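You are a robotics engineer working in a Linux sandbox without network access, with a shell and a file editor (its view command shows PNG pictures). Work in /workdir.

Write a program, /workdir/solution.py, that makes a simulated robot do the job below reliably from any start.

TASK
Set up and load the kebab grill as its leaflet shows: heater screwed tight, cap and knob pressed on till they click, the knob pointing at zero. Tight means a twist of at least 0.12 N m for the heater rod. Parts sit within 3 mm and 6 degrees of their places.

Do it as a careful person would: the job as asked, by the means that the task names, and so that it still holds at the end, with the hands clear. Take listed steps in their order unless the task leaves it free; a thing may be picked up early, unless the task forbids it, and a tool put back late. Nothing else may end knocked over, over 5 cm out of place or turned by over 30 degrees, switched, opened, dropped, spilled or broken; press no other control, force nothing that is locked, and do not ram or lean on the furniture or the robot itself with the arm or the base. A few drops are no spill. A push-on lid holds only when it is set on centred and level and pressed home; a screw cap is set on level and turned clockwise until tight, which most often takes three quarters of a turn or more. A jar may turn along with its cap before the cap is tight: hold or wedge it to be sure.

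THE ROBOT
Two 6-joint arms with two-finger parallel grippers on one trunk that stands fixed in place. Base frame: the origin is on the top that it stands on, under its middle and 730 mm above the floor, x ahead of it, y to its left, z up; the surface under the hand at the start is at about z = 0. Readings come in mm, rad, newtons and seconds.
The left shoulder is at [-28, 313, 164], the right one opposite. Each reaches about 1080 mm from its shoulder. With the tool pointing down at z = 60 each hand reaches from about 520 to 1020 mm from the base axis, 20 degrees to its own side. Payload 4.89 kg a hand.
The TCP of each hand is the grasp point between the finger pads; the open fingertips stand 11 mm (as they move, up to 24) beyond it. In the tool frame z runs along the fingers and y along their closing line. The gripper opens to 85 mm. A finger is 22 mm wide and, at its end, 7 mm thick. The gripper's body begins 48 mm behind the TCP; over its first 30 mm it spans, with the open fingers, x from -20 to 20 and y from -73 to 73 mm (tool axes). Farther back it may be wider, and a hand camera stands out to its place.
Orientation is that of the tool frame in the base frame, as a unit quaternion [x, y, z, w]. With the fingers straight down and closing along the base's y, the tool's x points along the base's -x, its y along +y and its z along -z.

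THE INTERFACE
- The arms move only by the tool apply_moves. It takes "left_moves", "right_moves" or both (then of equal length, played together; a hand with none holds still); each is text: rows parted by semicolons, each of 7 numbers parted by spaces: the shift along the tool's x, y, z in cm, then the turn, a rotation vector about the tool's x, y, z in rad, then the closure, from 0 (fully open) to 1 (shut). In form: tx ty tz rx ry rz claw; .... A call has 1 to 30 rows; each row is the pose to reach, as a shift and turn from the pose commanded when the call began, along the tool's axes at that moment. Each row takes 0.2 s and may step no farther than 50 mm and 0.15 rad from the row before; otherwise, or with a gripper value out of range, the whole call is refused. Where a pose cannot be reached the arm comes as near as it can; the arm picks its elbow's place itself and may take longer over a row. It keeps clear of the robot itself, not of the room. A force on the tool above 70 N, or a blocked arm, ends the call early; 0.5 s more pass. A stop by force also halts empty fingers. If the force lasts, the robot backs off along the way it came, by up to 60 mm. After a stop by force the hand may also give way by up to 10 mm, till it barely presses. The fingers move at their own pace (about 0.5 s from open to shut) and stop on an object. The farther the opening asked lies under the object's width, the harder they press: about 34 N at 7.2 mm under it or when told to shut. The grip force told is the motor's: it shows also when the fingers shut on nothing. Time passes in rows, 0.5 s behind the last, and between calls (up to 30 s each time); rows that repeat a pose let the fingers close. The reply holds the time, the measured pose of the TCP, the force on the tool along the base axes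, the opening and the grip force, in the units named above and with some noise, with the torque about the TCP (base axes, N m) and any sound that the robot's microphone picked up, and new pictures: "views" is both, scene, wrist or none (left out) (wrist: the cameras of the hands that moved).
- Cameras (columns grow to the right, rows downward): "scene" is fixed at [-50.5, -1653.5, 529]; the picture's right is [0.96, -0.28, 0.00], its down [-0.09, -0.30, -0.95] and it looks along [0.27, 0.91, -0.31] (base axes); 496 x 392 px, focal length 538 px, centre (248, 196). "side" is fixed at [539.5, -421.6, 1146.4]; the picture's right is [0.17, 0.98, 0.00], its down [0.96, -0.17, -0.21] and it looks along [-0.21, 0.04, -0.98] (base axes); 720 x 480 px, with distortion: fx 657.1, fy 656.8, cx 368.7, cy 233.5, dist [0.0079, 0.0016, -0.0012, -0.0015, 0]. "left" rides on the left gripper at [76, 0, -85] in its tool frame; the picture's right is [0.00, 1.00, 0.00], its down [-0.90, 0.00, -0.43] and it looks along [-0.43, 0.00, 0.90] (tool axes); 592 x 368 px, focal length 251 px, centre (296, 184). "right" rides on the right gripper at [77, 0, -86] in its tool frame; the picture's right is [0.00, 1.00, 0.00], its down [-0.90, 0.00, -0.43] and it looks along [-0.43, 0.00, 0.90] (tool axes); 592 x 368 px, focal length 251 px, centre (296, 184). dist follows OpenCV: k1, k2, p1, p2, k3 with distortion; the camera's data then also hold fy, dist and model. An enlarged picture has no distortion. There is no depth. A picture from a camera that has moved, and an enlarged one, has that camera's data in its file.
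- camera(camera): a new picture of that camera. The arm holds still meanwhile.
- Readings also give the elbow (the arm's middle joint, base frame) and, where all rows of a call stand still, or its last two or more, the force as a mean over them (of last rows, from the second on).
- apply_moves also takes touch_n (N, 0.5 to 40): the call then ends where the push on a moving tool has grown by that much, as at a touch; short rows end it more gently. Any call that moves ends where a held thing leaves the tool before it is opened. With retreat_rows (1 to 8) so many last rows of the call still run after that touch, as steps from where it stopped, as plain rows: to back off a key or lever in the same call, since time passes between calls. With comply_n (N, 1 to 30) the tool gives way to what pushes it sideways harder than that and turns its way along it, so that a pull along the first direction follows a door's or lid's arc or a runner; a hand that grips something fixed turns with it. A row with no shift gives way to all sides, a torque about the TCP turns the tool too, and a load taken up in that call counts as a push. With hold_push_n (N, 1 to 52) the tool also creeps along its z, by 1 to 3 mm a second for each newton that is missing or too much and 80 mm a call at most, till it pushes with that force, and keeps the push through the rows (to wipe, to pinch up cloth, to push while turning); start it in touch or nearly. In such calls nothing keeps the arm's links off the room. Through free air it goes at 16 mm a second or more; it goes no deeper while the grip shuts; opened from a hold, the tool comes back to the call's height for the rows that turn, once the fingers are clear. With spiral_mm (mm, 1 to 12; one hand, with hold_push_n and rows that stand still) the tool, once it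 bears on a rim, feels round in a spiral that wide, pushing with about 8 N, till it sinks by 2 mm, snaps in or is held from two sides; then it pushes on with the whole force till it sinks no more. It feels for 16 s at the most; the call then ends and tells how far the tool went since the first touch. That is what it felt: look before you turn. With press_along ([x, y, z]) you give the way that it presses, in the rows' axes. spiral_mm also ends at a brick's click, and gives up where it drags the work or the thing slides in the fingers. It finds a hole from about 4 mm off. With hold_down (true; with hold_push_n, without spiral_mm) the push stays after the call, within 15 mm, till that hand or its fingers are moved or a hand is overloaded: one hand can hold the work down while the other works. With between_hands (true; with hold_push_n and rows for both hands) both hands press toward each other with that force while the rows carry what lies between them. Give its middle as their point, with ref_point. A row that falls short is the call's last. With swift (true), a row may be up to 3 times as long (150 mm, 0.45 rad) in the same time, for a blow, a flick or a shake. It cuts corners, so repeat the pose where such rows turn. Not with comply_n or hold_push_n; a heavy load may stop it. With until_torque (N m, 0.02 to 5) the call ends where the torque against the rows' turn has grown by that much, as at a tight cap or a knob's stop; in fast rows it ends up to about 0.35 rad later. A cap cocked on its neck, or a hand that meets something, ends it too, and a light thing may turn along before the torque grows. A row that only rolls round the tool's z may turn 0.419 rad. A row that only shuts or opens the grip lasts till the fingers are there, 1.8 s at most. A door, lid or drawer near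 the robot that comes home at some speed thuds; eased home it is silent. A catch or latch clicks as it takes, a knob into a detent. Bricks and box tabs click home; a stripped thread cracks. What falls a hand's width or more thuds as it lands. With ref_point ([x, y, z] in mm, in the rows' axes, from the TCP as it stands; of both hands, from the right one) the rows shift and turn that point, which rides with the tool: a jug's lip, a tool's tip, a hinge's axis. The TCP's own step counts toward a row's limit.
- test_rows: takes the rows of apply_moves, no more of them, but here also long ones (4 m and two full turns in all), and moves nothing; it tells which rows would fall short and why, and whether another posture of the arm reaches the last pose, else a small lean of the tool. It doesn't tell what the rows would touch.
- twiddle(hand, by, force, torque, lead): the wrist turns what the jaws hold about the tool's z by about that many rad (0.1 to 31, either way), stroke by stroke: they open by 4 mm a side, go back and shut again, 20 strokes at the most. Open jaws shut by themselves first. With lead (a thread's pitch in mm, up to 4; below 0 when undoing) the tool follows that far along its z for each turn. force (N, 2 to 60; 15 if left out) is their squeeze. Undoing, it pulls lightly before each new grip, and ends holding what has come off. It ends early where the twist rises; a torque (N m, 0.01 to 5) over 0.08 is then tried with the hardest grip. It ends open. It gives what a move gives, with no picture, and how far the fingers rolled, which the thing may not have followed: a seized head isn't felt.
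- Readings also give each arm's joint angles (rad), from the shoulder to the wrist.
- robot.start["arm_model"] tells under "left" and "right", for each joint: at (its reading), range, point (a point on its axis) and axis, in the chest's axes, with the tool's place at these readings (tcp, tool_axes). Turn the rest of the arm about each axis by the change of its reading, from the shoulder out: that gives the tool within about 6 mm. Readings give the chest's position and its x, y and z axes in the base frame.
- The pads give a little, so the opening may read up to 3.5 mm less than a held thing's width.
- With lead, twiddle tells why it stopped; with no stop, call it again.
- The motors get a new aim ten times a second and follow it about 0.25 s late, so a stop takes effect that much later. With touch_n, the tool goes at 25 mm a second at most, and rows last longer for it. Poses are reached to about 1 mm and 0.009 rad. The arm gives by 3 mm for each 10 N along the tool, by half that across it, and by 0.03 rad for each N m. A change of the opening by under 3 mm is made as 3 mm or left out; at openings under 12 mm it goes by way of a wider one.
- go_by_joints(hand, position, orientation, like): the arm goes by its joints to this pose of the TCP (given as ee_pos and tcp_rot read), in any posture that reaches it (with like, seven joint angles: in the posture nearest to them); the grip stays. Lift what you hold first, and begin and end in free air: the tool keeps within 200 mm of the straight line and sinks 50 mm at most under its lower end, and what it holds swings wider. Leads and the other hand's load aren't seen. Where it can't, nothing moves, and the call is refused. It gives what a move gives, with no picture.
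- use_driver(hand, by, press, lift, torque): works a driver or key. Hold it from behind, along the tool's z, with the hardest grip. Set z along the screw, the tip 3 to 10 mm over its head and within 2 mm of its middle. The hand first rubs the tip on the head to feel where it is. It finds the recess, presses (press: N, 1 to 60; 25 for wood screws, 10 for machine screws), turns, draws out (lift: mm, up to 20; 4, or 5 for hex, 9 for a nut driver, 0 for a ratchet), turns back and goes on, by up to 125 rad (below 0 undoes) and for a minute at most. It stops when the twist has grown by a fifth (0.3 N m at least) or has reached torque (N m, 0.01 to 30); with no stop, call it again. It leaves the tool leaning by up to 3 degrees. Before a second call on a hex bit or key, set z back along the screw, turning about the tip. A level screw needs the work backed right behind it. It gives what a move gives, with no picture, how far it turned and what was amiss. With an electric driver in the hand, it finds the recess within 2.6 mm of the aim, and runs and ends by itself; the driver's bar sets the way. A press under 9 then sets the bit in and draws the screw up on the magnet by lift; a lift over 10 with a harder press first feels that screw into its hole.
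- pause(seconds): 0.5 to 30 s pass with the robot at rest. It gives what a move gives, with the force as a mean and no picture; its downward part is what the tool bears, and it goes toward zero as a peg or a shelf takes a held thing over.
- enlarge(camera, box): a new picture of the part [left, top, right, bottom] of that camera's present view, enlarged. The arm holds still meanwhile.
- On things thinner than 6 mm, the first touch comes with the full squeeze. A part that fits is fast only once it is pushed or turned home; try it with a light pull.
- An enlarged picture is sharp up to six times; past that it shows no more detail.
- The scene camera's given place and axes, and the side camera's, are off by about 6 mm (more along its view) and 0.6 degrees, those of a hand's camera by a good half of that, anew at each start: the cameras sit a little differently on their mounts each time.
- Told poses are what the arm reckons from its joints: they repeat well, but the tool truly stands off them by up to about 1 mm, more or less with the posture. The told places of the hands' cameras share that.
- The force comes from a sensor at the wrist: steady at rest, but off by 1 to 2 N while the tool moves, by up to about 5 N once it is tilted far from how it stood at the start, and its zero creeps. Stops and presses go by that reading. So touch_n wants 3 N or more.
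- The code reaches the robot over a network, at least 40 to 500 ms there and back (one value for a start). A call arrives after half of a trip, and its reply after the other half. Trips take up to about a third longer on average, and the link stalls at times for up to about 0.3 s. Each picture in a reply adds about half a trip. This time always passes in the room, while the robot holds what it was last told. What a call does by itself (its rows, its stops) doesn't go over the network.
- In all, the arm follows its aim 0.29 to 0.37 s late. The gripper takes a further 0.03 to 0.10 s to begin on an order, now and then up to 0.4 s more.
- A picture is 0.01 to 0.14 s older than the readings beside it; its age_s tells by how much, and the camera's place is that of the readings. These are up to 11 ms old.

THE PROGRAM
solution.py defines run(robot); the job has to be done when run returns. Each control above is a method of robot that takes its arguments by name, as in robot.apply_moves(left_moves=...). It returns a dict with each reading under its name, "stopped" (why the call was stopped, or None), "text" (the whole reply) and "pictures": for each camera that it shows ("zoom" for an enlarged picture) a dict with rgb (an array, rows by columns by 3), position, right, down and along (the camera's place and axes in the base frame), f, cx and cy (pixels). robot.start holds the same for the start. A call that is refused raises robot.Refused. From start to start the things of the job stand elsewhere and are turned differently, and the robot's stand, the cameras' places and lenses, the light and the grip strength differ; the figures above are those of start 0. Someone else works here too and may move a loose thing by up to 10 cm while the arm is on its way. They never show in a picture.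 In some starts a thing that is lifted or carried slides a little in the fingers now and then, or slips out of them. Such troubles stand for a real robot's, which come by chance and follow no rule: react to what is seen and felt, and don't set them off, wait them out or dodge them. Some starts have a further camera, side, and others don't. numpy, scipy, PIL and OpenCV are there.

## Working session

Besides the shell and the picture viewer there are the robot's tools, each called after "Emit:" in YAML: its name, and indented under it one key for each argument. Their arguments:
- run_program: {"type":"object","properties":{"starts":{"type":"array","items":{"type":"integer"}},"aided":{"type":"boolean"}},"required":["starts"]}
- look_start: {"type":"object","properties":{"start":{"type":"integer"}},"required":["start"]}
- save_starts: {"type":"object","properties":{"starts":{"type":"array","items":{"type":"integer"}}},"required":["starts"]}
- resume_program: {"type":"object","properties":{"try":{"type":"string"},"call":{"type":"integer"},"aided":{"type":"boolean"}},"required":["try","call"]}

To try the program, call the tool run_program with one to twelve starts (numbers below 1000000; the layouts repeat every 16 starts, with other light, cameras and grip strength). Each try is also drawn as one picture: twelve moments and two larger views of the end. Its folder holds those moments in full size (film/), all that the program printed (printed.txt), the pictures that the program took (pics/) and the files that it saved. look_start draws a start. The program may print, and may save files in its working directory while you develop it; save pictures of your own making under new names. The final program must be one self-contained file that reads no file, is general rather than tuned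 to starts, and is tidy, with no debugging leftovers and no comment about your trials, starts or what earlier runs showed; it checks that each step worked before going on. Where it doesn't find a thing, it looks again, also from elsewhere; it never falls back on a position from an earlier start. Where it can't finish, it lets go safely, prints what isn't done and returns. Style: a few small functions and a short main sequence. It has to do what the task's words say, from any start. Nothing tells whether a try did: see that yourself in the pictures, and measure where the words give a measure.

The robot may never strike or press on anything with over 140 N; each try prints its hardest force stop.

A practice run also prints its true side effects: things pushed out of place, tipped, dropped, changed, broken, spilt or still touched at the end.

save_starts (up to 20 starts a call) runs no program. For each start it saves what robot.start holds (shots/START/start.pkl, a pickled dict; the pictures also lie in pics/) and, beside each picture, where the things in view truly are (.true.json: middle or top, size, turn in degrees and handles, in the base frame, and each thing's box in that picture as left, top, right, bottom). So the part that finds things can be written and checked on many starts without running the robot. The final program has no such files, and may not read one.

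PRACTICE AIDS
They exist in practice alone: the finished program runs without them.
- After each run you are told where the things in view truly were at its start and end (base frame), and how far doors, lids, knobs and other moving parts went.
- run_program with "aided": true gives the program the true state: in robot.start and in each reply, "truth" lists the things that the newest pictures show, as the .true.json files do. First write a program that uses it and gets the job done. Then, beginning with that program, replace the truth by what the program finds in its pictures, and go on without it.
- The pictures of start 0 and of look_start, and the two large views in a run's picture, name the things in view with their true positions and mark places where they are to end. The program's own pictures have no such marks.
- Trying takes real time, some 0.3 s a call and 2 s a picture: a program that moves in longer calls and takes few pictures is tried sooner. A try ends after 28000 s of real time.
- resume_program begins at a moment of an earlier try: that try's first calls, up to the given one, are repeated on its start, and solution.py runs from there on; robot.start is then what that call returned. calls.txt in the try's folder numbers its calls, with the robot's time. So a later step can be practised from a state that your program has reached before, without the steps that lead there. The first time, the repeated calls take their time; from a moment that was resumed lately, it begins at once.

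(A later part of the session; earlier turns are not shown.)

View /workdir/tmp/m.png

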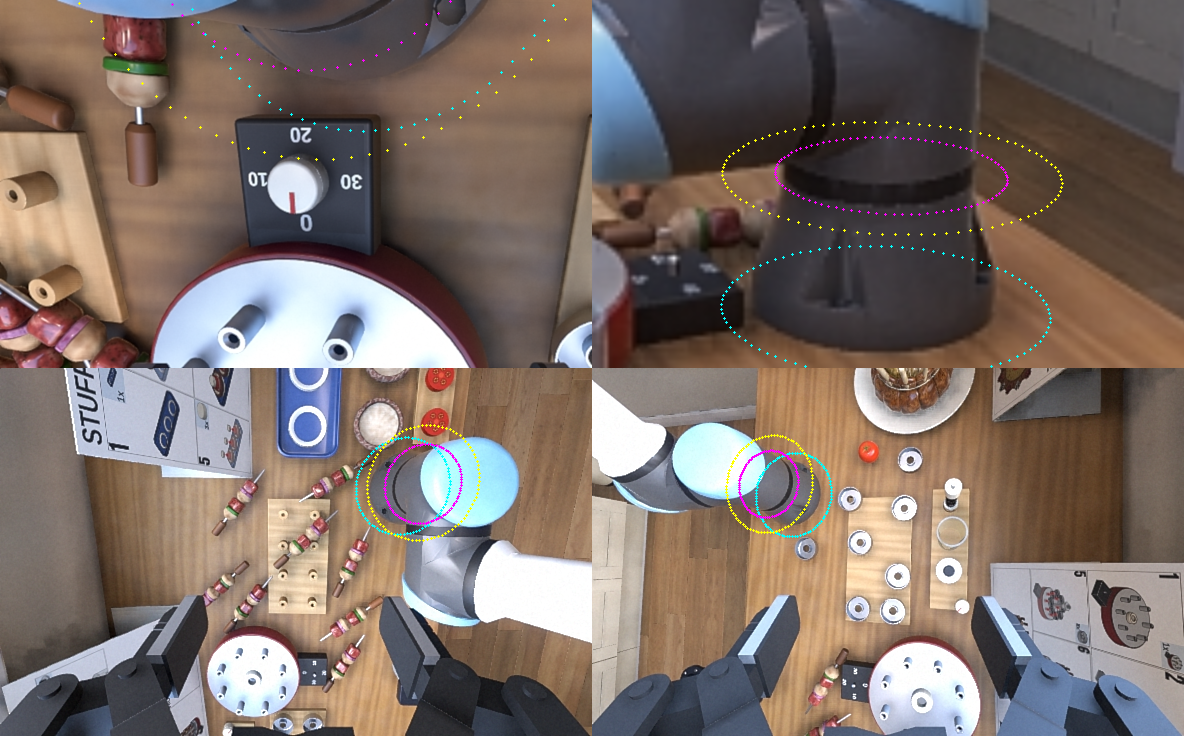

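```bash
cd /workdir; ls; wc -l src/*.py; cat src/10_base.py
```

```text
dev
pics
runs
shots
solution.py
src
start0
tmp
  187 src/10_base.py
  103 src/20_view.py
  261 src/30_see.py
   70 src/35_detect.py
  227 src/40_arm.py
  188 src/50_world.py
   82 src/55_survey.py
  203 src/60_plan.py
  217 src/70_hand.py
  300 src/80_steps.py
 1838 total
"""Sets up and loads the kebab grill: heater, glass tube, cap, drip cups, skewers, knob.

Lengths are in mm, angles in rad, and a pose is a 4 x 4 matrix (or a stack of them) in the base frame.
"""
from contextlib import contextmanager, suppress
from dataclasses import dataclass, replace
from functools import lru_cache
from itertools import product

import cv2
import numpy as np
from scipy import ndimage
from scipy.optimize import least_squares
from scipy.spatial.transform import Rotation

cv2.setNumThreads(1)
X, Y, Z = np.eye(3)
rad, norm, inv = np.radians, np.linalg.norm, np.linalg.inv
rng = np.random.default_rng(0)


class Trouble(Exception):
    """A step did not work, but may be tried again."""


# ---------------------------------------------------------------- geometry

def pose(axes=np.eye(3), place=(0, 0, 0)):
    axes, place = np.asarray(axes, float), np.asarray(place, float)
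    T = np.zeros(np.broadcast_shapes(axes.shape[:-2], place.shape[:-1]) + (4, 4))
    T[..., :3, :3], T[..., :3, 3], T[..., 3, 3] = axes, place, 1
    return T


def shift(offset):
    return pose(place=offset)


def turn(axis, angle=1.0):
    vector = np.asarray(angle, float)[..., None] * axis
    return pose(Rotation.from_rotvec(vector.reshape(-1, 3)).as_matrix().reshape(vector.shape + (3,)))


def at(T):
    return T[..., :3, 3]


def axis_of(T):
    return T[..., :3, 2]


def apply(T, points):
    return points @ np.swapaxes(T[..., :3, :3], -1, -2) + T[..., None, :3, 3]


def dot(a, b):
    return (a * b).sum(-1)


def unit(v):
    return v / (norm(v, axis=-1, keepdims=True) + 1e-9)


def pointing(axis, place=(0, 0, 0), towards=(0.0007, 0.0011, 1)):
    """The pose whose z is the given axis and whose x is nearest to `towards`."""
    z = unit(np.asarray(axis, float))
    y = unit(np.cross(z, towards))
    return pose(np.stack([np.cross(y, z), y, z], -1), place)


def rotvec(T):
    return Rotation.from_matrix(T[..., :3, :3]).as_rotvec()


def grid(*ranges):
    return np.stack(np.meshgrid(*ranges, indexing='ij'), -1).reshape(-1, len(ranges))


def circle(n):
    return np.arange(n) * 2 * np.pi / n


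def ring(n):
    """Level unit vectors all round."""
    return np.c_[np.cos(circle(n)), np.sin(circle(n)), np.zeros(n)]


def cylinder(start, end, radius):
    return np.r_[start, end, radius]


def cylinder_distance(points, cylinders):
    """Distance from each point to the nearest of the solid cylinders."""
    start, end, radius = cylinders[:, :3], cylinders[:, 3:6], cylinders[:, 6]
    middle, axis, half = (start + end) / 2, unit(end - start), norm(end - start, axis=1) / 2
    along = points @ axis.T - dot(middle, axis)
    squared = dot(points, points)[..., None] - 2 * points @ middle.T + dot(middle, middle) - along ** 2
    a, r = np.abs(along) - half, np.sqrt(np.maximum(squared, 0)) - radius
    return np.where((a > 0) & (r > 0), np.sqrt(a * a + r * r), np.maximum(a, r)).min(-1)


# ---------------------------------------------------------------- the robot's body

MIRROR = {'right': np.array([1, 1, 1]), 'left': np.array([1, -1, 1])}
SHOULDER = np.array([60, -420, 164.0])
UPPER, FORE, SIDEWAYS, WRIST, TOOL = 425, 392, 134, 100, 242
LIMITS = np.array([[-2.9, 2.9], [-1.6, 1.9], [0.25, 2.8], [-1.1, 4.7], [0.2, 2.9], [-2.9, 2.9]])
MAST = np.array([cylinder((12, 0, 0), (12, 0, 100), 48), cylinder((75, 0, 105), (-85, 0, 105), 32),
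                 cylinder((14, 0, 110), (-180, 0, 860), 22), cylinder((-170, -130, 860), (-170, 130, 860), 90)])
FEET = np.array([cylinder(SHOULDER * m * (1, 1, 0), SHOULDER * m - 76 * Z, 102) for m in MIRROR.values()])
CAMERA = pose([[0, -0.903, -0.43], [1, 0, 0], [0, -0.43, 0.903]], (77, 0, -86))
DOWN = turn(Y, np.pi)


def skeleton(side, q):
    """The arm's links as (start, end, radius), from the foot to the flange, and the tool's pose."""
    yaw, lean, bend, pitch, tilt, roll = np.moveaxis(np.asarray(q, float)[..., None], -2, 0)
    ahead = np.cos(yaw) * X + np.sin(yaw) * Y
    side_way = np.cross(Z, ahead)

    def leaning(angle):
        return np.sin(angle) * ahead + np.cos(angle) * Z

    base = SHOULDER + 0 * ahead
    elbow = base + UPPER * leaning(lean)
    wrist = elbow + FORE * leaning(lean + bend)
    link = leaning(lean + bend - pitch + np.pi / 2)
    z = side_way * np.cos(tilt) - leaning(lean + bend - pitch) * np.sin(tilt)
    x = -link * np.cos(roll) - np.cross(z, link) * np.sin(roll)
    knee = wrist + SIDEWAYS * side_way
    head = knee + WRIST * link
    links = [(base - 164 * Z, base + 10 * Z, 70), (base + 50 * side_way, base + 150 * side_way, 66),
             (base + 138 * side_way, elbow + 138 * side_way, 54), (elbow + 150 * side_way, elbow + 10 * side_way, 68),
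             (elbow + 7 * side_way, wrist + 7 * side_way, 48), (wrist - 20 * side_way, knee, 48),
             (knee - 22 * link, head, 48), (head - 22 * z, head + 85 * z, 46)]
    m = MIRROR[side]
    tool = pose(np.stack([x * m, np.cross(z * m, x * m), z * m], -1), (head + TOOL * z) * m)
    return [(a * m, b * m, r) for a, b, r in links], tool


def joints_for(side, T):
    """Joint angles that put the tool at these poses, in the arm's usual posture; NaN where there are none."""
    m = MIRROR[side]
    x, z = T[..., :3, 0] * m, axis_of(T) * m
    head = at(T) * m - TOOL * z - SHOULDER
    with np.errstate(invalid='ignore', divide='ignore'):
        yaw = np.arctan2(head[..., 1], head[..., 0]) - np.arcsin(SIDEWAYS / np.hypot(head[..., 0], head[..., 1]))
        ahead = np.cos(yaw)[..., None] * X + np.sin(yaw)[..., None] * Y
        link = unit(np.cross(z, np.cross(Z, ahead)))
        out, up = dot(head - WRIST * link, ahead), dot(head - WRIST * link, Z)
        bend = np.arccos((out ** 2 + up ** 2 - UPPER ** 2 - FORE ** 2) / (2 * UPPER * FORE))
        lean = np.arctan2(out, up) - np.arctan2(FORE * np.sin(bend), UPPER + FORE * np.cos(bend))
        q = np.stack([yaw, lean, bend, lean + bend - np.arctan2(-link[..., 2], dot(link, ahead)),
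                      np.arccos(dot(z, np.cross(Z, ahead))), np.arctan2(-dot(x, np.cross(z, link)), -dot(x, link))], -1)
    q = (q - LIMITS.mean(1) + np.pi) % (2 * np.pi) - np.pi + LIMITS.mean(1)
    return np.where(((q >= LIMITS[:, 0]) & (q <= LIMITS[:, 1])).all(-1, keepdims=True), q, np.nan)


def fingertip(opening):
    """How far the fingertips stand beyond the TCP."""
    return 24 - 13 * (np.minimum(opening, 85) / 85) ** 2.5


def hand_spheres(opening):
    """Spheres (x, y, z, radius) that cover the gripper and its camera, in the tool's frame."""
    y, tip = opening / 2, fingertip(opening)
    outer = np.array([0, 53 + 11 * opening / 85, -62 - 24 * opening / 85, 16])
    finger = [(x, y + 3.3, tip - z, 3.5) for x in (-7.5, 0, 7.5) for z in (3.5, 11, 19, 28)]
    finger += [(x, y + 8, tip - z, 5.5) for x in (-3, 3) for z in (11, 20, 29)]
    finger += [(x, y + out, tip - z, 12) for x in (-6, 6) for out, z in ((10, 43), (22, 50))]
    finger += [outer, (outer + (0, y + 22, tip - 50, 20)) / 2, (0, 15 + y / 3, -62, 21), (0, 27, -85, 21)]
    body = [(0, 0, -122, 44), (-44, 0, -94, 22), (-44, 0, -110, 22), (81, 0, -100, 24), (55, 0, -118, 12)]
    return np.vstack([finger, np.multiply(finger, (1, -1, 1, 1)), body])


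def link_spheres(links):
    """Spheres along the moving links: their centres, radii and link numbers."""
    spheres = [(a + (b - a) * t, r, k) for k, ((a, b, r), n) in enumerate(zip(links, (0, 3, 8, 3, 9, 4, 3, 4)))
               for t in np.linspace(0, 1, n)]
    centres, radii, numbers = zip(*spheres)
    return np.stack(centres, -2), np.array(radii, float), np.array(numbers)


def segment_distance(points, start, end):
    span = (end - start)[..., None, :]
    offset = points - start[..., None, :]
    return norm(offset - np.clip(dot(offset, span) / dot(span, span), 0, 1)[..., None] * span, axis=-1)
```

```bash
cd /workdir; cat src/40_arm.py
```

```text
# ---------------------------------------------------------------- the room and the arms

class Relief:
    """Heights over a grid of cells, and the distance from them."""

    def __init__(self, heights, corner, cell, reach):
        self.heights, self.corner, self.cell = heights, np.r_[corner, 0], cell
        levels = np.arange(0, heights.max() + reach + cell, cell)
        flat = np.stack([cv2.distanceTransform(np.uint8(heights < z), cv2.DIST_L2, 5) for z in levels])
        flat = np.minimum(flat, reach / cell + 1) ** 2
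        squared = flat.copy()
        for k in range(1, int(reach / cell) + 1):
            np.minimum(squared[k:], flat[:-k] + k * k, out=squared[k:])
        self.field = np.moveaxis((np.sqrt(squared) - 0.5) * cell, 0, -1)
        self.reach = reach

    def distance(self, points):
        cells = np.moveaxis((points - self.corner) / self.cell, -1, 0)
        distance = ndimage.map_coordinates(self.field, cells, order=1, cval=self.reach)
        return np.where(distance < self.reach - self.cell, distance, 1e3)

    def height(self, points):
        cells = np.moveaxis((points - self.corner)[..., :2] / self.cell, -1, 0)
        return ndimage.map_coordinates(self.heights, cells, order=0, cval=1e3)


class Arm:
    """One arm: its state, its camera, and its moves; `grasp` is the held part's pose in the tool's frame."""

    def __init__(self, world, side):
        self.world, self.side = world, side
        self.mount = np.eye(4)
        self.held, self.grasp, self.width = None, np.eye(4), 0
        self.closure, self.strength, self.failed = 0.0, 50, []
        self.base = SHOULDER * MIRROR[side]

    def read(self, name):
        return np.array(self.world.readings[f'{self.side}_{name}'])

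    @property
    def T(self):
        return pose(Rotation.from_quat(self.read('tcp_rot')).as_matrix(), self.read('ee_pos'))

    @property
    def q(self):
        return np.delete(self.read('joint angles'), 2)

    @property
    def other(self):
        return next(arm for arm in self.world.arms if arm is not self)

    @contextmanager
    def trying(self, tool):
        """Keeps a tool pose in mind as one to be avoided, if what is done there ends in trouble."""
        self.failed.append(tool)
        yield
        self.failed.pop()

    def spheres(self):
        centres, radii, _ = link_spheres(skeleton(self.side, self.q)[0])
        hand = hand_spheres(self.read('opening'))
        foot = [(*self.base[:2], z, 74) for z in (0, 50, 100, 164)]
        return np.vstack([foot, np.c_[centres, radii + 4], np.c_[apply(self.T, hand[:, :3]), hand[:, 3]]])

    def cylinders(self, q):
        links, tool = skeleton(self.side, q)
        links.append((at(tool) - 110 * axis_of(tool), at(tool) - 10 * axis_of(tool), 100))
        links[2:] = [(a, b, r + 35) for a, b, r in links[2:]]
        return np.array([cylinder(a - 0.6 * r * unit(b - a), b + 0.6 * r * unit(b - a), r) for a, b, r in links])

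    def yaw_towards(self, point):
        x, y, _ = (point - self.base) * MIRROR[self.side]
        return np.arctan2(y, x)

    def yaw_range(self, yaw, solids):
        """How far the shoulder can turn either way from a yaw before it meets one of the solids."""
        q = np.outer(np.arange(-2.9, 2.9, 0.05), np.eye(6)[0])
        centres, radii, numbers = link_spheres(skeleton(self.side, q)[0])
        blocked = q[(cylinder_distance(centres, solids) - radii)[:, numbers == 1].min(1) < 5, 0]
        return blocked[blocked < yaw].max(initial=-3), blocked[blocked >= yaw].min(initial=3)

    def resting(self):
        """Joint angles that keep the arm up, with its shoulder turned off the table as far as there is room."""
        options = np.array([[yaw, -0.4, 0.9, 0.5, np.pi / 2, yaw] for yaw in (1.5, 1.1, 0.7, 0.3, -0.1, -0.9, -1.3, -2.2)])
        low, high = self.yaw_range(self.q[0], self.world.solids())
        room = self.clearance(options, self.world.obstacles(self, np.zeros((0, 7))), 85)
        return options[np.argmax(np.minimum(room, 10) + 1e4 * ((low < options[:, 0]) & (options[:, 0] < high)))]

    def rest(self):
        if np.abs(self.q - self.resting()).max() > 0.1:
            self.travel(self.resting())

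    def gaps(self, q, distance, opening=None):
        """How far the spheres of arm, hand and load keep from the robot and from `distance`, and their radii.

        With an opening given, the hand counts as empty."""
        hand = hand_spheres(self.read('opening') if opening is None else opening)
        load = Part(self.held.kind, self.grasp).spheres() if self.held and opening is None else np.zeros((0, 4))
        load[:, 3] += 0.08 * norm(load[:, :3], axis=1)
        links, tool = skeleton(self.side, q)
        centres, radii, numbers = link_spheres(links)
        centres = np.concatenate([centres, apply(tool, hand[:, :3]), apply(tool, load[:, :3])], 1)
        radii, numbers = np.r_[radii, hand[:, 3], load[:, 3]], np.r_[numbers, [8] * len(hand), [9] * len(load)]
        gaps, own = distance(centres), numbers < 9
        gaps = np.minimum(gaps, np.where(own & (numbers >= 4), cylinder_distance(centres, FEET), np.inf))
        for k, first, keep_out in ((0, 4, 8), (1, 5, 20), (2, 5, 20), (4, 7, 0)):
            a, b, r = links[k]
            gaps = np.minimum(gaps, np.where(numbers >= first, segment_distance(centres, a, b) - r - keep_out * own, np.inf))
        head = (at(tool) - TOOL * axis_of(tool) - self.base) * MIRROR[self.side]
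        gaps[:, 3] = np.minimum(gaps[:, 3], head[:, 0] * np.cos(q[:, 0]) + head[:, 1] * np.sin(q[:, 0]) + 20)
        return gaps - radii - np.clip(radii / 6 - 1, 0, 5), radii

    def clearance(self, q, distance, opening=None):
        q = np.reshape(q, (-1, 6))
        return np.where(np.isfinite(q).all(1), self.gaps(np.nan_to_num(q), distance, opening)[0].min(1), -1e3)

    def move(self, targets, **options):
        """Plays tool poses as rows; the grip stays as self.closure says."""
        steps = inv(self.T) @ np.asarray(targets)
        return self.play(np.c_[at(steps) / 10, rotvec(steps)], **options)

    def play(self, rows, **options):
        text = ';'.join(' '.join(f'{v:.4f}' for v in (*row, self.closure)) for row in rows)
        return self.world.call('apply_moves', **{f'{self.side}_moves': text}, **options)

    def follow(self, path, speed=32):
        """Goes along a path of joint angles, easing in and out."""
        for start, end in zip(path, path[1:]):
            tools = skeleton(self.side, np.linspace(start, end, 40))[1]
            steps = inv(tools[:-1]) @ tools[1:]
            pace = max(norm(at(steps), axis=1).max() / speed, norm(rotvec(steps), axis=1).max() / 0.12)
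            count = int(39 * max(pace, np.abs(end - start).max() / 39 / 0.14)) + 3
            weights = np.minimum(np.minimum(np.arange(count) + 1, np.arange(count, 0, -1)) / 2.5, 1)
            tools = skeleton(self.side, start + (end - start) * (np.cumsum(weights) / weights.sum())[:, None])[1]
            for rows in np.array_split(tools, (count + 29) // 30):
                reply = self.move(rows)
                if reply['stopped'] or norm(at(self.T) - at(rows[-1])) > 12:
                    raise Trouble(f"the {self.side} arm was held up: {reply['stopped']}")

    def route(self, goal, distance, margin):
        """A path of joint angles to the goal that keeps clear: straight, over the top, or by two random trees."""
        start = self.q
        ends = [np.minimum(gaps, max(gaps.min(), 2)) - 1 for gaps in self.gaps(np.array([start, goal]), distance)[0]]

        def free(a, b):
            if np.isnan(b).any():
                return False
            q = np.linspace(a, b, int(np.abs(b - a) @ (700, 700, 600, 400, 400, 200) / 15) + 2)
            near = [gaps + 50 * np.abs(q - end).max(1, keepdims=True) for gaps, end in zip(ends, (start, goal))]
            least = np.minimum(margin, np.minimum(*near))
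            return all((self.gaps(q[k::4], distance)[0] >= least[k::4]).all() for k in range(min(4, len(q))))

        trees = [[(start,)], [(goal,)]]
        for tree, rise in product(trees, (50, 110, 180)):
            q = joints_for(self.side, shift(rise * Z) @ skeleton(self.side, tree[0][0])[1])
            tree += [tree[-1] + (q,)] if free(tree[-1][-1], q) else []
        pairs = sorted(product(*trees), key=lambda pair: len(pair[0]) + len(pair[1]))
        path = next((a + b[::-1] for a, b in pairs if free(a[-1], b[-1])), None)
        for k in range(1200):
            if path:
                break
            grown, other = trees[k % 2], trees[1 - k % 2]
            aim = np.clip(start + (goal - start) * rng.random() + rng.normal(size=6) * (0.4 + k / 600), *LIMITS.T)
            branch = min(grown, key=lambda b: norm(b[-1] - aim))
            q = branch[-1] + (aim - branch[-1]) * min(1, rng.uniform(0.15, 0.8) / norm(aim - branch[-1]))
            if free(branch[-1], q):
                grown.append(branch + (q,))
                meeting = min(other, key=lambda b: norm(b[-1] - q))
                if free(q, meeting[-1]):
                    path = (grown[-1] + meeting[::-1])[::-1 if k % 2 else 1]
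        if not path:
            return None
        short = [0]
        while short[-1] < len(path) - 1:
            i = short[-1]
            short.append(next(j for j in range(len(path) - 1, i, -1) if j == i + 1 or free(path[i], path[j])))
        return [path[i] for i in short]

    def travel(self, goal):
        distance = self.world.obstacles(self, self.other.cylinders(self.other.q))
        path = np.isfinite(goal).all() and (self.route(goal, distance, 12) or self.route(goal, distance, 3))
        if not path:
            raise Trouble(f'no free way for the {self.side} arm')
        self.follow(path)

    def glide(self, target, step=20, **options):
        """Moves the tool in a straight line."""
        whole = inv(self.T) @ target
        count = int(max(norm(at(whole)) / step, norm(rotvec(whole)) / 0.08)) + 1
        share = np.linspace(0, 1, min(count, 30) + 1)[1:, None]
        return self.play(share * np.r_[at(whole) / 10, rotvec(whole)], **options)

    def grip(self, opening):
        closure, self.closure = self.closure, float(np.clip(1 - opening / 85, 0, 1))
        if closure != self.closure:
            self.play(np.zeros((1, 6)))

    def close_on(self, width, force):
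        """Shuts the grip on a thing in stages, so that the fingers meet it slowly."""
        for opening in (width + 5, width + 1.7):
            if self.read('opening') > opening + 2.5:
                self.grip(opening)
        self.grip(width - 7.2 * force / self.strength)
        self.width = width

    def holding(self):
        """The held part, where it is now."""
        return Part(self.held.kind, self.T @ self.grasp)

    def photo(self, points=None, least=0):
        """A view from the hand's camera: all of it, or enlarged around some points, to a field at least so wide."""
        self.world.call('pause', seconds=0.5)
        if points is None:
            picture = self.world.call('camera', camera=self.side)['pictures'][self.side]
        else:
            wide = self.world.wide[self.side]
            local = apply(inv(self.T @ CAMERA @ self.mount), np.reshape(points, (-1, 3)))
            size = np.array(wide['rgb'].shape[1::-1])
            pixels = np.clip((wide['cx'], wide['cy']) + wide['f'] * local[:, :2] / np.maximum(local[:, 2:], 1), 0, size)
            share = max(*(np.ptp(pixels, axis=0) / size * 1.15), least * wide['f'] / local[:, 2].mean() / size[0])
            half = size * np.clip(share, 1 / 6, 1) / 2
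            centre = np.clip((pixels.min(0) + pixels.max(0)) / 2, half, size - half)
            box = np.r_[centre - half, centre + half].round().astype(int).tolist()
            picture = self.world.call('enlarge', camera=self.side, box=box)['pictures']['zoom']
        return View(picture, self, self.world.robot_spheres())
```

```bash
cd /workdir; cat src/60_plan.py
```

```text
# ---------------------------------------------------------------- planning a part's way

@dataclass
class Hold:
    """A family of grips across a part's axis; in each list the best comes first."""
    width: float                # between the pads
    levels: tuple               # how far along the part the pads reach
    tilts: tuple                # of the tool against the part, in degrees; above 0 the camera is low
    beyond: tuple = (11.5,)     # how far the pads reach past the part's axis
    play: tuple = (16,)         # how much wider than the part the hand opens
    cost: float = 0

    def styles(self):
        """Rows of level, tilt, beyond, play, width and cost."""
        choices = self.levels, rad(self.tilts), self.beyond, self.play
        costs = self.cost + grid(*(np.arange(len(values)) for values in choices)) @ (0.2, 0.4, 0.5, 1)
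        return np.c_[grid(*choices), np.full(len(costs), self.width), costs]


@dataclass
class Handling:
    """How a kind is seated; the first hold is the one for that, the others only serve to move it."""
    seats: np.ndarray           # in the grill's frame
    mouth: float                # how far above its seat the part meets the grill
    force: float                # of the grip
    holds: list


ACROSS, BACKWARDS = (90, -90, 65, -65), (115, -115, 135, -135)
HANDLING = {
    HEATER: Handling(shift([PLATE * Z]), 12, 50, [
        Hold(25.6, (116,), (0, 20, -20, 45, -45)), Hold(25.6, (112,), ACROSS, (9, 6)), Hold(20.4, (65, 40), ACROSS, (9, 6))]),
    TUBE: Handling(shift([PLATE * Z]), 146, 35, [
        Hold(46.4, (106,), (0, 20, -20, 45, -45, 55), (13,)), Hold(46.4, (57, 85, 25), ACROSS + BACKWARDS, (12, 7), (16, 8))]),
    CAP: Handling(shift([CAP_LEVEL * Z]), 12, 50, [
        Hold(22.2, (8,), (0, 15, -15, 30, -30)), Hold(22.2, (8,), (45, -45, 65, -65), (9,))]),
    CUP: Handling(shift(PEGS + PLATE * Z), 26, 28, [
        Hold(52, (8,), (12, 20, 0, 30, -20, -35), play=(14, 8)), Hold(52, (4,), (45, -45, 60, -60), (9,), (14, 8)),
        Hold(52, (13.5,), (135, -135), (9,), (14, 8))]),
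    SKEWER: Handling(shift(PEGS + PLATE * Z), 26, 22, [
        Hold(16, (145,), (40, 34), (12, 9.5), (14, 7)), Hold(16, (145, 155), ACROSS, (11, 8), (14, 7)),
        Hold(28.8, (75, 60, 90, 45, 102), ACROSS + BACKWARDS[:2], (11, 7, 4), (12, 6), 1)]),
    KNOB: Handling(shift([31.5 * Z - SHAFT_OUT * X]), 11, 50, [
        Hold(28, (4,), (0, 15, -15, 30, -30, 45, -45, 60, -60), (10.5,), (16, 8)),
        Hold(28, (-2,), ACROSS, (10, 6, 3), (16, 8)), Hold(28, (14,), (135, -135), (10,), (16, 8))])}
RISE, CUP_DROP, DETOUR, PATIENCE = 75, 11, 100, 12
SPINS = turn(Z, circle(24))


@dataclass
class Leg:
    """One carry: the arm, the tool's pose in the part's frame, the openings on and around it, and the part's goal."""
    cost: float
    arm: Arm
    grip: np.ndarray
    width: float
    opening: float
    goal: np.ndarray


@dataclass
class Grips:
    """Some ways to hold a part, as poses of the tool in the part's frame; each may be spun around the part."""
    poses: np.ndarray
    widths: np.ndarray
    openings: np.ndarray
    costs: np.ndarray

    def some(self, numbers):
        return Grips(*(values[numbers] for values in vars(self).values()))

    def tools(self, T):
        """The tool's poses for a part at T, by grip and spin."""
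        return T @ SPINS @ self.poses[:, None]

    def rate_for(self, world, arm, T, top):
        """The costs at a part at T, for a hand that comes down from `top` above it; infinite where it cannot."""
        tools, rises = self.tools(T), np.r_[0, 12, np.linspace(30, top, int(top / 35) + 1)]
        reach = shift(np.outer(fingertip(self.widths) - fingertip(self.openings), Z))
        q = joints_for(arm.side, shift(np.outer(rises, Z))[:, None, None] @ tools @ reach[:, None])
        low, high = arm.yaw_range(arm.yaw_towards(world.grill.middle), world.solids())
        usable = (np.abs(np.diff(q, axis=0)).max((0, 3)) < 0.5) & (low < q[0, ..., 0]) & (q[0, ..., 0] < high)
        usable &= (tools[..., 2, 2] < 0.1) & (np.abs(tools[..., 2, 1]) < 0.55)
        strain = (((q[0] - LIMITS.mean(1)) / np.ptp(LIMITS, axis=1) * 2) ** 4).sum(-1)
        costs = np.where(usable, 2 * strain + self.costs[:, None], np.inf)
        for tool in arm.failed:
            costs += 8 * (norm(tools - tool, axis=-2)[..., 1:] < (0.4, 0.3, 15)).all(-1)
        distance = world.obstacles(arm) if usable.any() else None
        for level, opening in product(q, np.unique(self.openings)):
            chosen = np.isfinite(costs) & (self.openings == opening)[:, None]
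            if chosen.any():
                gaps, radii = arm.gaps(level[chosen], distance, opening)
                crowding = np.exp(-np.maximum(gaps, 0) / (2 + 0.25 * radii)) @ np.sqrt(radii) / 12
                costs[chosen] += np.where(gaps.min(1) > 0.3, crowding, np.inf)
        return costs

    def rate(self, world, T, top=RISE):
        """The costs by arm, grip and spin."""
        return np.stack([self.rate_for(world, arm, T, top) for arm in world.arms])

    def leg(self, world, start, end, goal, keyed=False):
        """The cheapest carry, from the costs at its two ends; a keyed part may not spin at its goal."""
        totals = start + (end if keyed else end.min(-1, keepdims=True))
        arm, k, spin = np.unravel_index(totals.argmin(), totals.shape)
        goal = goal if keyed else goal @ SPINS[end[arm, k].argmin()] @ inv(SPINS[spin])
        return Leg(totals.min(), world.arms[arm], SPINS[spin] @ self.poses[k], self.widths[k], self.openings[k], goal)

    def on_the_spot(self, world, T):
        """The best grip on a part that is to stay where it is."""
        costs = self.rate(world, T)
        return self.leg(world, costs, costs, T, True)


def grips_of(holds):
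    level, tilt, beyond, play, widths, costs = np.vstack([hold.styles() for hold in holds]).T
    sin, cos = np.sin(tilt), np.cos(tilt)
    tips = np.c_[np.sign(tilt) * (beyond - 11 * np.abs(cos)), 0 * tilt, level + 11 * np.abs(sin) * np.sign(cos)]
    poses = shift(tips) @ DOWN @ turn(Y, -tilt) @ shift(np.outer(-fingertip(widths), Z))
    return Grips(poses, widths, widths + play, costs)


def hover_height(kind):
    return HANDLING[kind].mouth + 22


def seat_costs(world, kind, seat):
    """The grips with which a kind is seated, and their costs at a seat; those with a blocked view cost more."""
    grips, T = grips_of(HANDLING[kind].holds[:1]), world.grill.T @ seat
    costs = grips.rate(world, shift(CUP_DROP * Z * (kind is CUP)) @ T, max(hover_height(kind), RISE))
    if kind is SKEWER:
        eyes = at(shift(hover_height(kind) * Z) @ grips.tools(T) @ CAMERA)
        lines = np.array([np.linspace(eyes, at(T) + z * Z, 12)[:-3] for z in (60, 100, 140)])
        placed = np.vstack([part.solids() for part in world.parts if part.placed])
        costs += 12 * (cylinder_distance(lines, placed) < 8).any(1).mean(0)
    return grips, costs


def free_places(world, part):
    """Poses in which a part could be put down on level ground, well clear of all else, the handiest first."""
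    kind, middle = part.kind, world.grill.middle
    stands = kind is not SKEWER and (part.upright or kind is not HEATER)
    attitudes = list(SPINS[::2 if kind in (KNOB, TUBE) else 24]) if stands else []
    attitudes += list(lying(kind, 12)) if kind is SKEWER or not part.upright else []
    spots = grid(np.arange(130, 560, 30), middle[1] + np.arange(-480, 540, 30), [0])
    poses = (shift(spots)[:, None] @ np.array(attitudes)).reshape(-1, 4, 4)
    spheres = Part(kind, np.eye(4)).spheres()
    centres, radius = apply(poses, spheres[:, :3]), spheres[0, 3]
    rim = (centres[:, :, None] + (radius + 8) * ring(4)).reshape(len(poses), -1, 3)
    heights = np.maximum(np.maximum(world.floor.height(rim), world.room.height(rim)), 0)
    others = np.vstack([MAST, FEET] + [other.solids() for other in world.besides(part)])
    level = np.flatnonzero((np.ptp(heights, axis=1) < 1) & (heights[:, 0] <= world.BOARD))
    level = level[[cylinder_distance(centres[k], others).min() > radius + 20 for k in level]]
    poses = shift(np.outer(heights[level, 0], Z)) @ poses[level]
    way = sum(norm(at(poses @ kind.middle) - end, axis=1) for end in (part.middle, middle))
    return poses[np.argsort(way + 600 * ~world.scanned(rim[level]).all(1) + 400 * rng.random(len(way)))]


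def relay_leg(world, part, seat):
    """The cheapest carry to a free place, if possible one from where the part can be taken to its seat."""
    seating, end = seat_costs(world, part.kind, seat)
    moving = grips_of(HANDLING[part.kind].holds)
    start = moving.rate(world, part.T)
    best = np.argsort(start.min((0, 2)))[:16]
    moving, start, legs, keyed = moving.some(best), start[:, best], [], part.kind is KNOB
    for place in free_places(world, part)[:200] if np.isfinite(start).any() else ():
        second = seating.leg(world, seating.rate(world, place), end, place, keyed).cost
        if second < np.inf or sum(leg.cost >= DETOUR for leg in legs) < 25:
            first = moving.leg(world, start, moving.rate(world, place), place, keyed and place[2, 2] > 0.5)
            first.cost += min(second, DETOUR * (2 - place[2, 2]))
            legs += [first] if first.cost < np.inf else []
        if sum(leg.cost < DETOUR for leg in legs) >= 10:
            break
    if not legs:
        raise Trouble(f'no way to move the {part.kind.name}')
    return min(legs, key=lambda leg: leg.cost)


def way_down(world, arm):
    """The carry that takes a held part to a free place, as it is held now."""
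    grips = Grips(inv(arm.grasp)[None], np.array([arm.width]), np.array([arm.width + 10]), np.zeros(1))
    for place in [*free_places(world, arm.held)[:200], arm.held.T]:
        costs = grips.rate_for(world, arm, place, RISE)[0]
        if costs.min() < 20:
            break
    return Leg(costs.min(), arm, grips.poses[0], arm.width, grips.openings[0], place @ SPINS[costs.argmin()])


def sidestep(world, part):
    """A small level step that takes a part away from what stands close beside it, if anything does."""
    steps, spheres = np.vstack([np.zeros(3), 3 * ring(8)]), part.spheres()
    others = np.vstack([MAST, FEET] + [other.solids() for other in world.besides(part)])
    gaps = cylinder_distance(spheres[:, :3] + steps[:, None] + 10 * Z, others) - spheres[:, 3]
    return steps[np.argmax(np.minimum(gaps.min(1), 4) - norm(steps, axis=1) / 3)]


def burden(world, part):
    """How much of the other loose parts lies on top of a part."""
    solids = part.solids()
    points = np.linspace(solids[:, :3], solids[:, 3:6], 4)[None] + np.outer([12, 24, 36], Z)[:, None, None]
    others = np.vstack([MAST] + [other.solids() for other in world.besides(part) if not other.placed])
    return (cylinder_distance(points, others) < 0.5 * solids[:, 6] + 1).any(0).sum()
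```

```bash
cd /workdir; cat src/70_hand.py
```

```text
# ---------------------------------------------------------------- handling a part

def at_rest(fit, views, others):
    """A fit made anew for a part that stands or lies flat on the table or a board, unless the views speak against that."""
    kind, up = fit.kind, round(fit.T[2, 2])
    axis = up * Z if up else unit(axis_of(fit.T) * (1, 1, 0))
    bottom = fit.middle[2] - (kind.length / 2 if up else kind.radius)
    middle = fit.middle + (World.BOARD * (bottom > 5.5) - bottom) * Z
    level = Part(kind, pointing(axis, middle) @ inv(kind.middle))
    level = refine(level, views, 3, 0.02, others, (1, 1, 0, 0, 0, not up), shift(middle), 3)
    nearly = axis @ axis_of(fit.T) > np.cos(rad(7 if up else 3.5))
    note('  rest', fit.score, level.score, bottom, axis_of(fit.T))
    if -8 < bottom < 14 and (nearly or level.score > 0.9 * fit.score):
        return Part(kind, level.T, 1.1 * max(fit.score, level.score))
    return Part(kind, pointing(axis_of(fit.T), at(fit.T)), fit.score)


def fit_closely(world, part, views):
    """A part's pose from close views; a small one is tried in all its attitudes."""
    kind, others, guesses = part.kind, world.besides(part), [part.T]
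    if kind.length < 30:
        guesses += [shift(part.middle - at(T @ kind.middle)) @ T for group in attitudes_of(kind) for T in group]
    swing = 0.06 if kind in (HEATER, TUBE) else 0.2
    fits = [at_rest(refine(Part(kind, T), views, 9, swing, others, rounds=6), views, others) for T in guesses]
    return max(fits, key=lambda fit: fit.score * (0.7 if fit.T[2, 2] < -0.5 else 1))


def from_aside(turns):
    """A wish to look straight down at first, and from another side with every turn after that."""
    wanted = axis_of(turn(Z, 2.4 * turns) @ turn(Y, 0.35 * (turns > 0)) @ DOWN)
    return lambda sights: 20 * (1 - axis_of(sights) @ wanted)


def inspect(world, part):
    """Measures a loose part and the ground around it from close by; a part that is not there is struck off."""
    kind = part.kind
    middle = at(part.T @ shift(0.65 * kind.length * Z))
    views = world.look(middle, 250, [330 if kind.length > 100 else 220], wish=from_aside(part.tries - 1))
    fit = fit_closely(world, part, views)
    note('inspect', kind.name, at(fit.T), axis_of(fit.T), fit.score, 'moved', norm(fit.middle - part.middle))
    if fit.score < STOCK[kind][1]:
        world.lose(part)
        world.mirages.append(part)
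        raise Trouble(f'a {kind.name} is not where it was seen')
    part.T, part.score = fit.T, fit.score
    world.scan_closely(*views, middle)
    if kind is KNOB:
        find_mark(world, part, views)


def find_mark(world, knob, views):
    """Turns the knob's frame so that its z comes out of the marked end and its x runs along the mark."""
    over = knob.T @ shift(KNOB.length * Z) @ DOWN
    for T in sorted([knob.T, over], key=lambda T: -T[2, 2]):
        if abs(T[2, 2]) < 0.8:
            wanted = unit(axis_of(T) + Z)
            views = world.look(knob.middle, 220, [150], base=0, wish=lambda sights: 30 * (1 + axis_of(sights) @ wanted))
        angle = mark_angle(T, views)
        if angle is not None or T[2, 2] < -0.8 and knob.tries > 2:
            knob.T = T @ turn(Z, angle or 0)
            return
    raise Trouble("the knob's mark does not show")


def hover_over(part, leg):
    """Takes the hand, opened for a grip, above a part."""
    if leg.cost == np.inf:
        raise Trouble(f'the {part.kind.name} is out of reach')
    leg.arm.other.rest()
    leg.arm.grip(leg.opening)
    leg.arm.travel(joints_for(leg.arm.side, shift(RISE * Z) @ part.T @ leg.grip))


def reach_for(world, part, leg):
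    """Checks from above that the part is still there, and takes the open hand down around it."""
    arm, name = leg.arm, part.kind.name
    with arm.trying(part.T @ leg.grip):
        hover_over(part, leg)
        view = arm.photo(part.outline(), 110)
        seen = refine(part, [view], 4, 0.03, world.besides(part), (1, 1, 0, 0, 0, not part.upright), shift(part.middle))
        note('check', name, seen.score, seen.middle - part.middle)
        if seen.score < 0.7 * STOCK[part.kind][1] or norm(seen.middle - part.middle) > 5:
            raise Trouble(f'the {name} has been moved')
        part.T = seen.T
        if not arm.glide(shift(20 * Z) @ part.T @ leg.grip, 5, touch_n=6)['stopped']:
            arm.glide(part.T @ leg.grip, 2, touch_n=4)
        if norm(at(arm.T) - at(part.T @ leg.grip)) > 4:
            raise Trouble(f'the fingers met something beside the {name}')


def pick_up(world, part, leg):
    arm, step = leg.arm, sidestep(world, part)
    reach_for(world, part, leg)
    arm.close_on(leg.width, HANDLING[part.kind].force)
    grasp, start = inv(arm.T) @ part.T, arm.T
    arm.held, arm.grasp = part, pointing(axis_of(grasp) * (1, 0, 1), at(grasp) * (1, 0, 1), grasp[:3, 0])
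    world.clicked = False
    check_grip(arm)
    if arm.move(shift([step + z * Z for z in (3, 7, 12)]) @ start, touch_n=10)['stopped'] and in_hand(arm):
        arm.glide(start)
        let_go(arm, leg.opening)
        raise Trouble(f'the {part.kind.name} is caught')
    check_grip(arm)
    arm.glide(shift(RISE * Z) @ start, 15)
    check_grip(arm)


def in_hand(arm):
    return -4.5 < arm.read('opening') - arm.width < 3 and arm.read('gripper_force') > 4


def check_grip(arm):
    if not in_hand(arm):
        raise Trouble(f'the {arm.held.kind.name} is not in the hand')


def let_go(arm, opening, rise=RISE):
    """Opens the hand and takes it up; gives the part that it held."""
    part = arm.held
    if part:
        part.T, arm.held = arm.holding().T, None
    arm.grip(opening)
    arm.glide(shift(rise * Z) @ arm.T, 12)
    return part


def put_down(leg):
    """Takes the held part to the leg's goal and sets it down there."""
    arm, tool = leg.arm, leg.goal @ leg.grip
    with arm.trying(tool):
        arm.travel(joints_for(arm.side, shift(RISE * Z) @ tool))
    check_grip(arm)
    if not arm.glide(shift(18 * Z) @ tool, 5, touch_n=5)['stopped']:
        arm.glide(shift(-1 * Z) @ tool, 1.5, touch_n=3)
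    check_grip(arm)
    let_go(arm, leg.opening)


def fit_in_hand(arm, view, others):
    """The held part's pose: much as it was gripped, unless the view clearly says that it has slid between the pads."""
    held, pads = arm.holding(), arm.T @ shift((fingertip(arm.width) - 11) * Z)
    firm = (1, 0.6, 0.1, 0.2, 1 if held.kind is SKEWER else 0.3, 0.1)
    fits = [refine(held, [view], 1.5, 0.02, others, firm, pads, 3, 0.2)]
    for pivot in (0, -0.17, 0.17, -0.35, 0.35):
        slid = Part(held.kind, pads @ turn(Y, pivot) @ inv(pads) @ held.T)
        fits.append(refine(slid, [view], 4, 0.08, others, (1, 0.3, 1, 0.1, 1, 0.1), pads, 5, 0.2))
    slides = inv(pads) @ np.array([fit.T for fit in fits]) @ inv(held.T) @ pads
    likely = np.exp(-(norm(at(slides), axis=1) / 16) ** 2 - dot(rotvec(slides), rotvec(slides))) * ([1.3] + [1] * 5)
    note('  hand', *[x for j in (0, 1 + np.argmax((likely * [f.score for f in fits])[1:])) for x in (fits[j].score, at(slides[j]), np.degrees(rotvec(slides[j])), '*' * int(j == np.argmax(likely * [f.score for f in fits])))])
    return fits[np.argmax(likely * [fit.score for fit in fits])]


def sight_seat(world, arm, seat):
    """Measures the held part and the grill in one view; gives the part's pose now and at its seat."""
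    kind = arm.held.kind
    check_grip(arm)
    pegs = apply(world.grill.T, PEGS + PEG_TOP * Z)
    pegs = pegs[np.argsort(norm(pegs - at(world.grill.T @ seat) + 60 * arm.T[:3, 0], axis=1))[:2]]
    view = arm.photo(np.vstack([arm.holding().outline(), at(world.grill.T @ seat), pegs]), 150)
    others = [part for part in world.parts if part is not arm.held and part is not world.grill]
    held = fit_in_hand(arm, view, others)
    grill = Part(READY_GRILL if kind is SKEWER else GRILL, world.grill.T)
    grill = refine(grill, [view], 4, 0.01, others + [held], (1, 1, 0, 0, 0, 1), grill.T)
    note('line_up', kind.name, 'grill', grill.score, at(grill.T) - at(world.grill.T))
    if min(held.score, grill.score) < 0.1:
        raise Trouble(f'the {kind.name} or its seat does not show')
    if kind is KNOB:
        held.T = held.T @ turn(Z, mark_angle(held.T, [view]) or 0)
    arm.grasp = inv(arm.T) @ held.T
    world.move_grill(grill.T)
    goal = world.grill.T @ seat
    return held.T, goal if kind is KNOB else pointing(Z, at(goal), held.T[:3, 0])


def line_up(world, arm, seat, height):
    """Brings the held part to a height right above its seat; gives the tool's pose at the seat."""
    for _ in range(4):
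        now, goal = sight_seat(world, arm, seat)
        tool = goal @ inv(arm.grasp)
        q = joints_for(arm.side, shift(np.outer([height, CUP_DROP * (arm.held.kind is CUP)], Z)) @ tool)
        if arm.clearance(q, world.obstacles(arm), arm.width).min() < -4:
            raise Trouble(f'the {arm.held.kind.name} has slid too far in the hand')
        steady(arm, shift(height * Z) @ tool)
        if norm((at(now) - at(goal))[:2]) < 3 and norm(rotvec(goal @ inv(now))) < 0.04:
            return tool
    raise Trouble(f'the {arm.held.kind.name} could not be lined up')


def steady(arm, tool):
    """Takes the tool to a pose, and corrects what it still lacks, as it counts at the held part's lower end."""
    for _ in range(3):
        if arm.glide(tool, 6, touch_n=8)['stopped']:
            raise Trouble(f'the {arm.held.kind.name} met something')
        if norm(at((arm.T - tool) @ arm.grasp)[:2]) < 0.4:
            break


def height_over(arm, tool):
    return (at(arm.T) - at(tool))[2]


def lower(arm, tool, depth=0.0, force=5):
    """Lowers the tool gently towards a pose, or a depth beyond it; gives how far above it the tool has stopped."""
    gap = height_over(arm, tool)
    while gap + depth > 0.5:
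        gap = max(gap - 55, -depth)
        if arm.glide(shift(gap * Z) @ tool, 2, touch_n=force)['stopped']:
            break
    note('gap', height_over(arm, tool))
    return height_over(arm, tool)


def press(arm, force, rows=2, **options):
    """Pushes straight down with a force."""
    return arm.play(np.zeros((rows, 6)), hold_push_n=force, press_along=(-arm.T[2, :3]).tolist(), **options)
```

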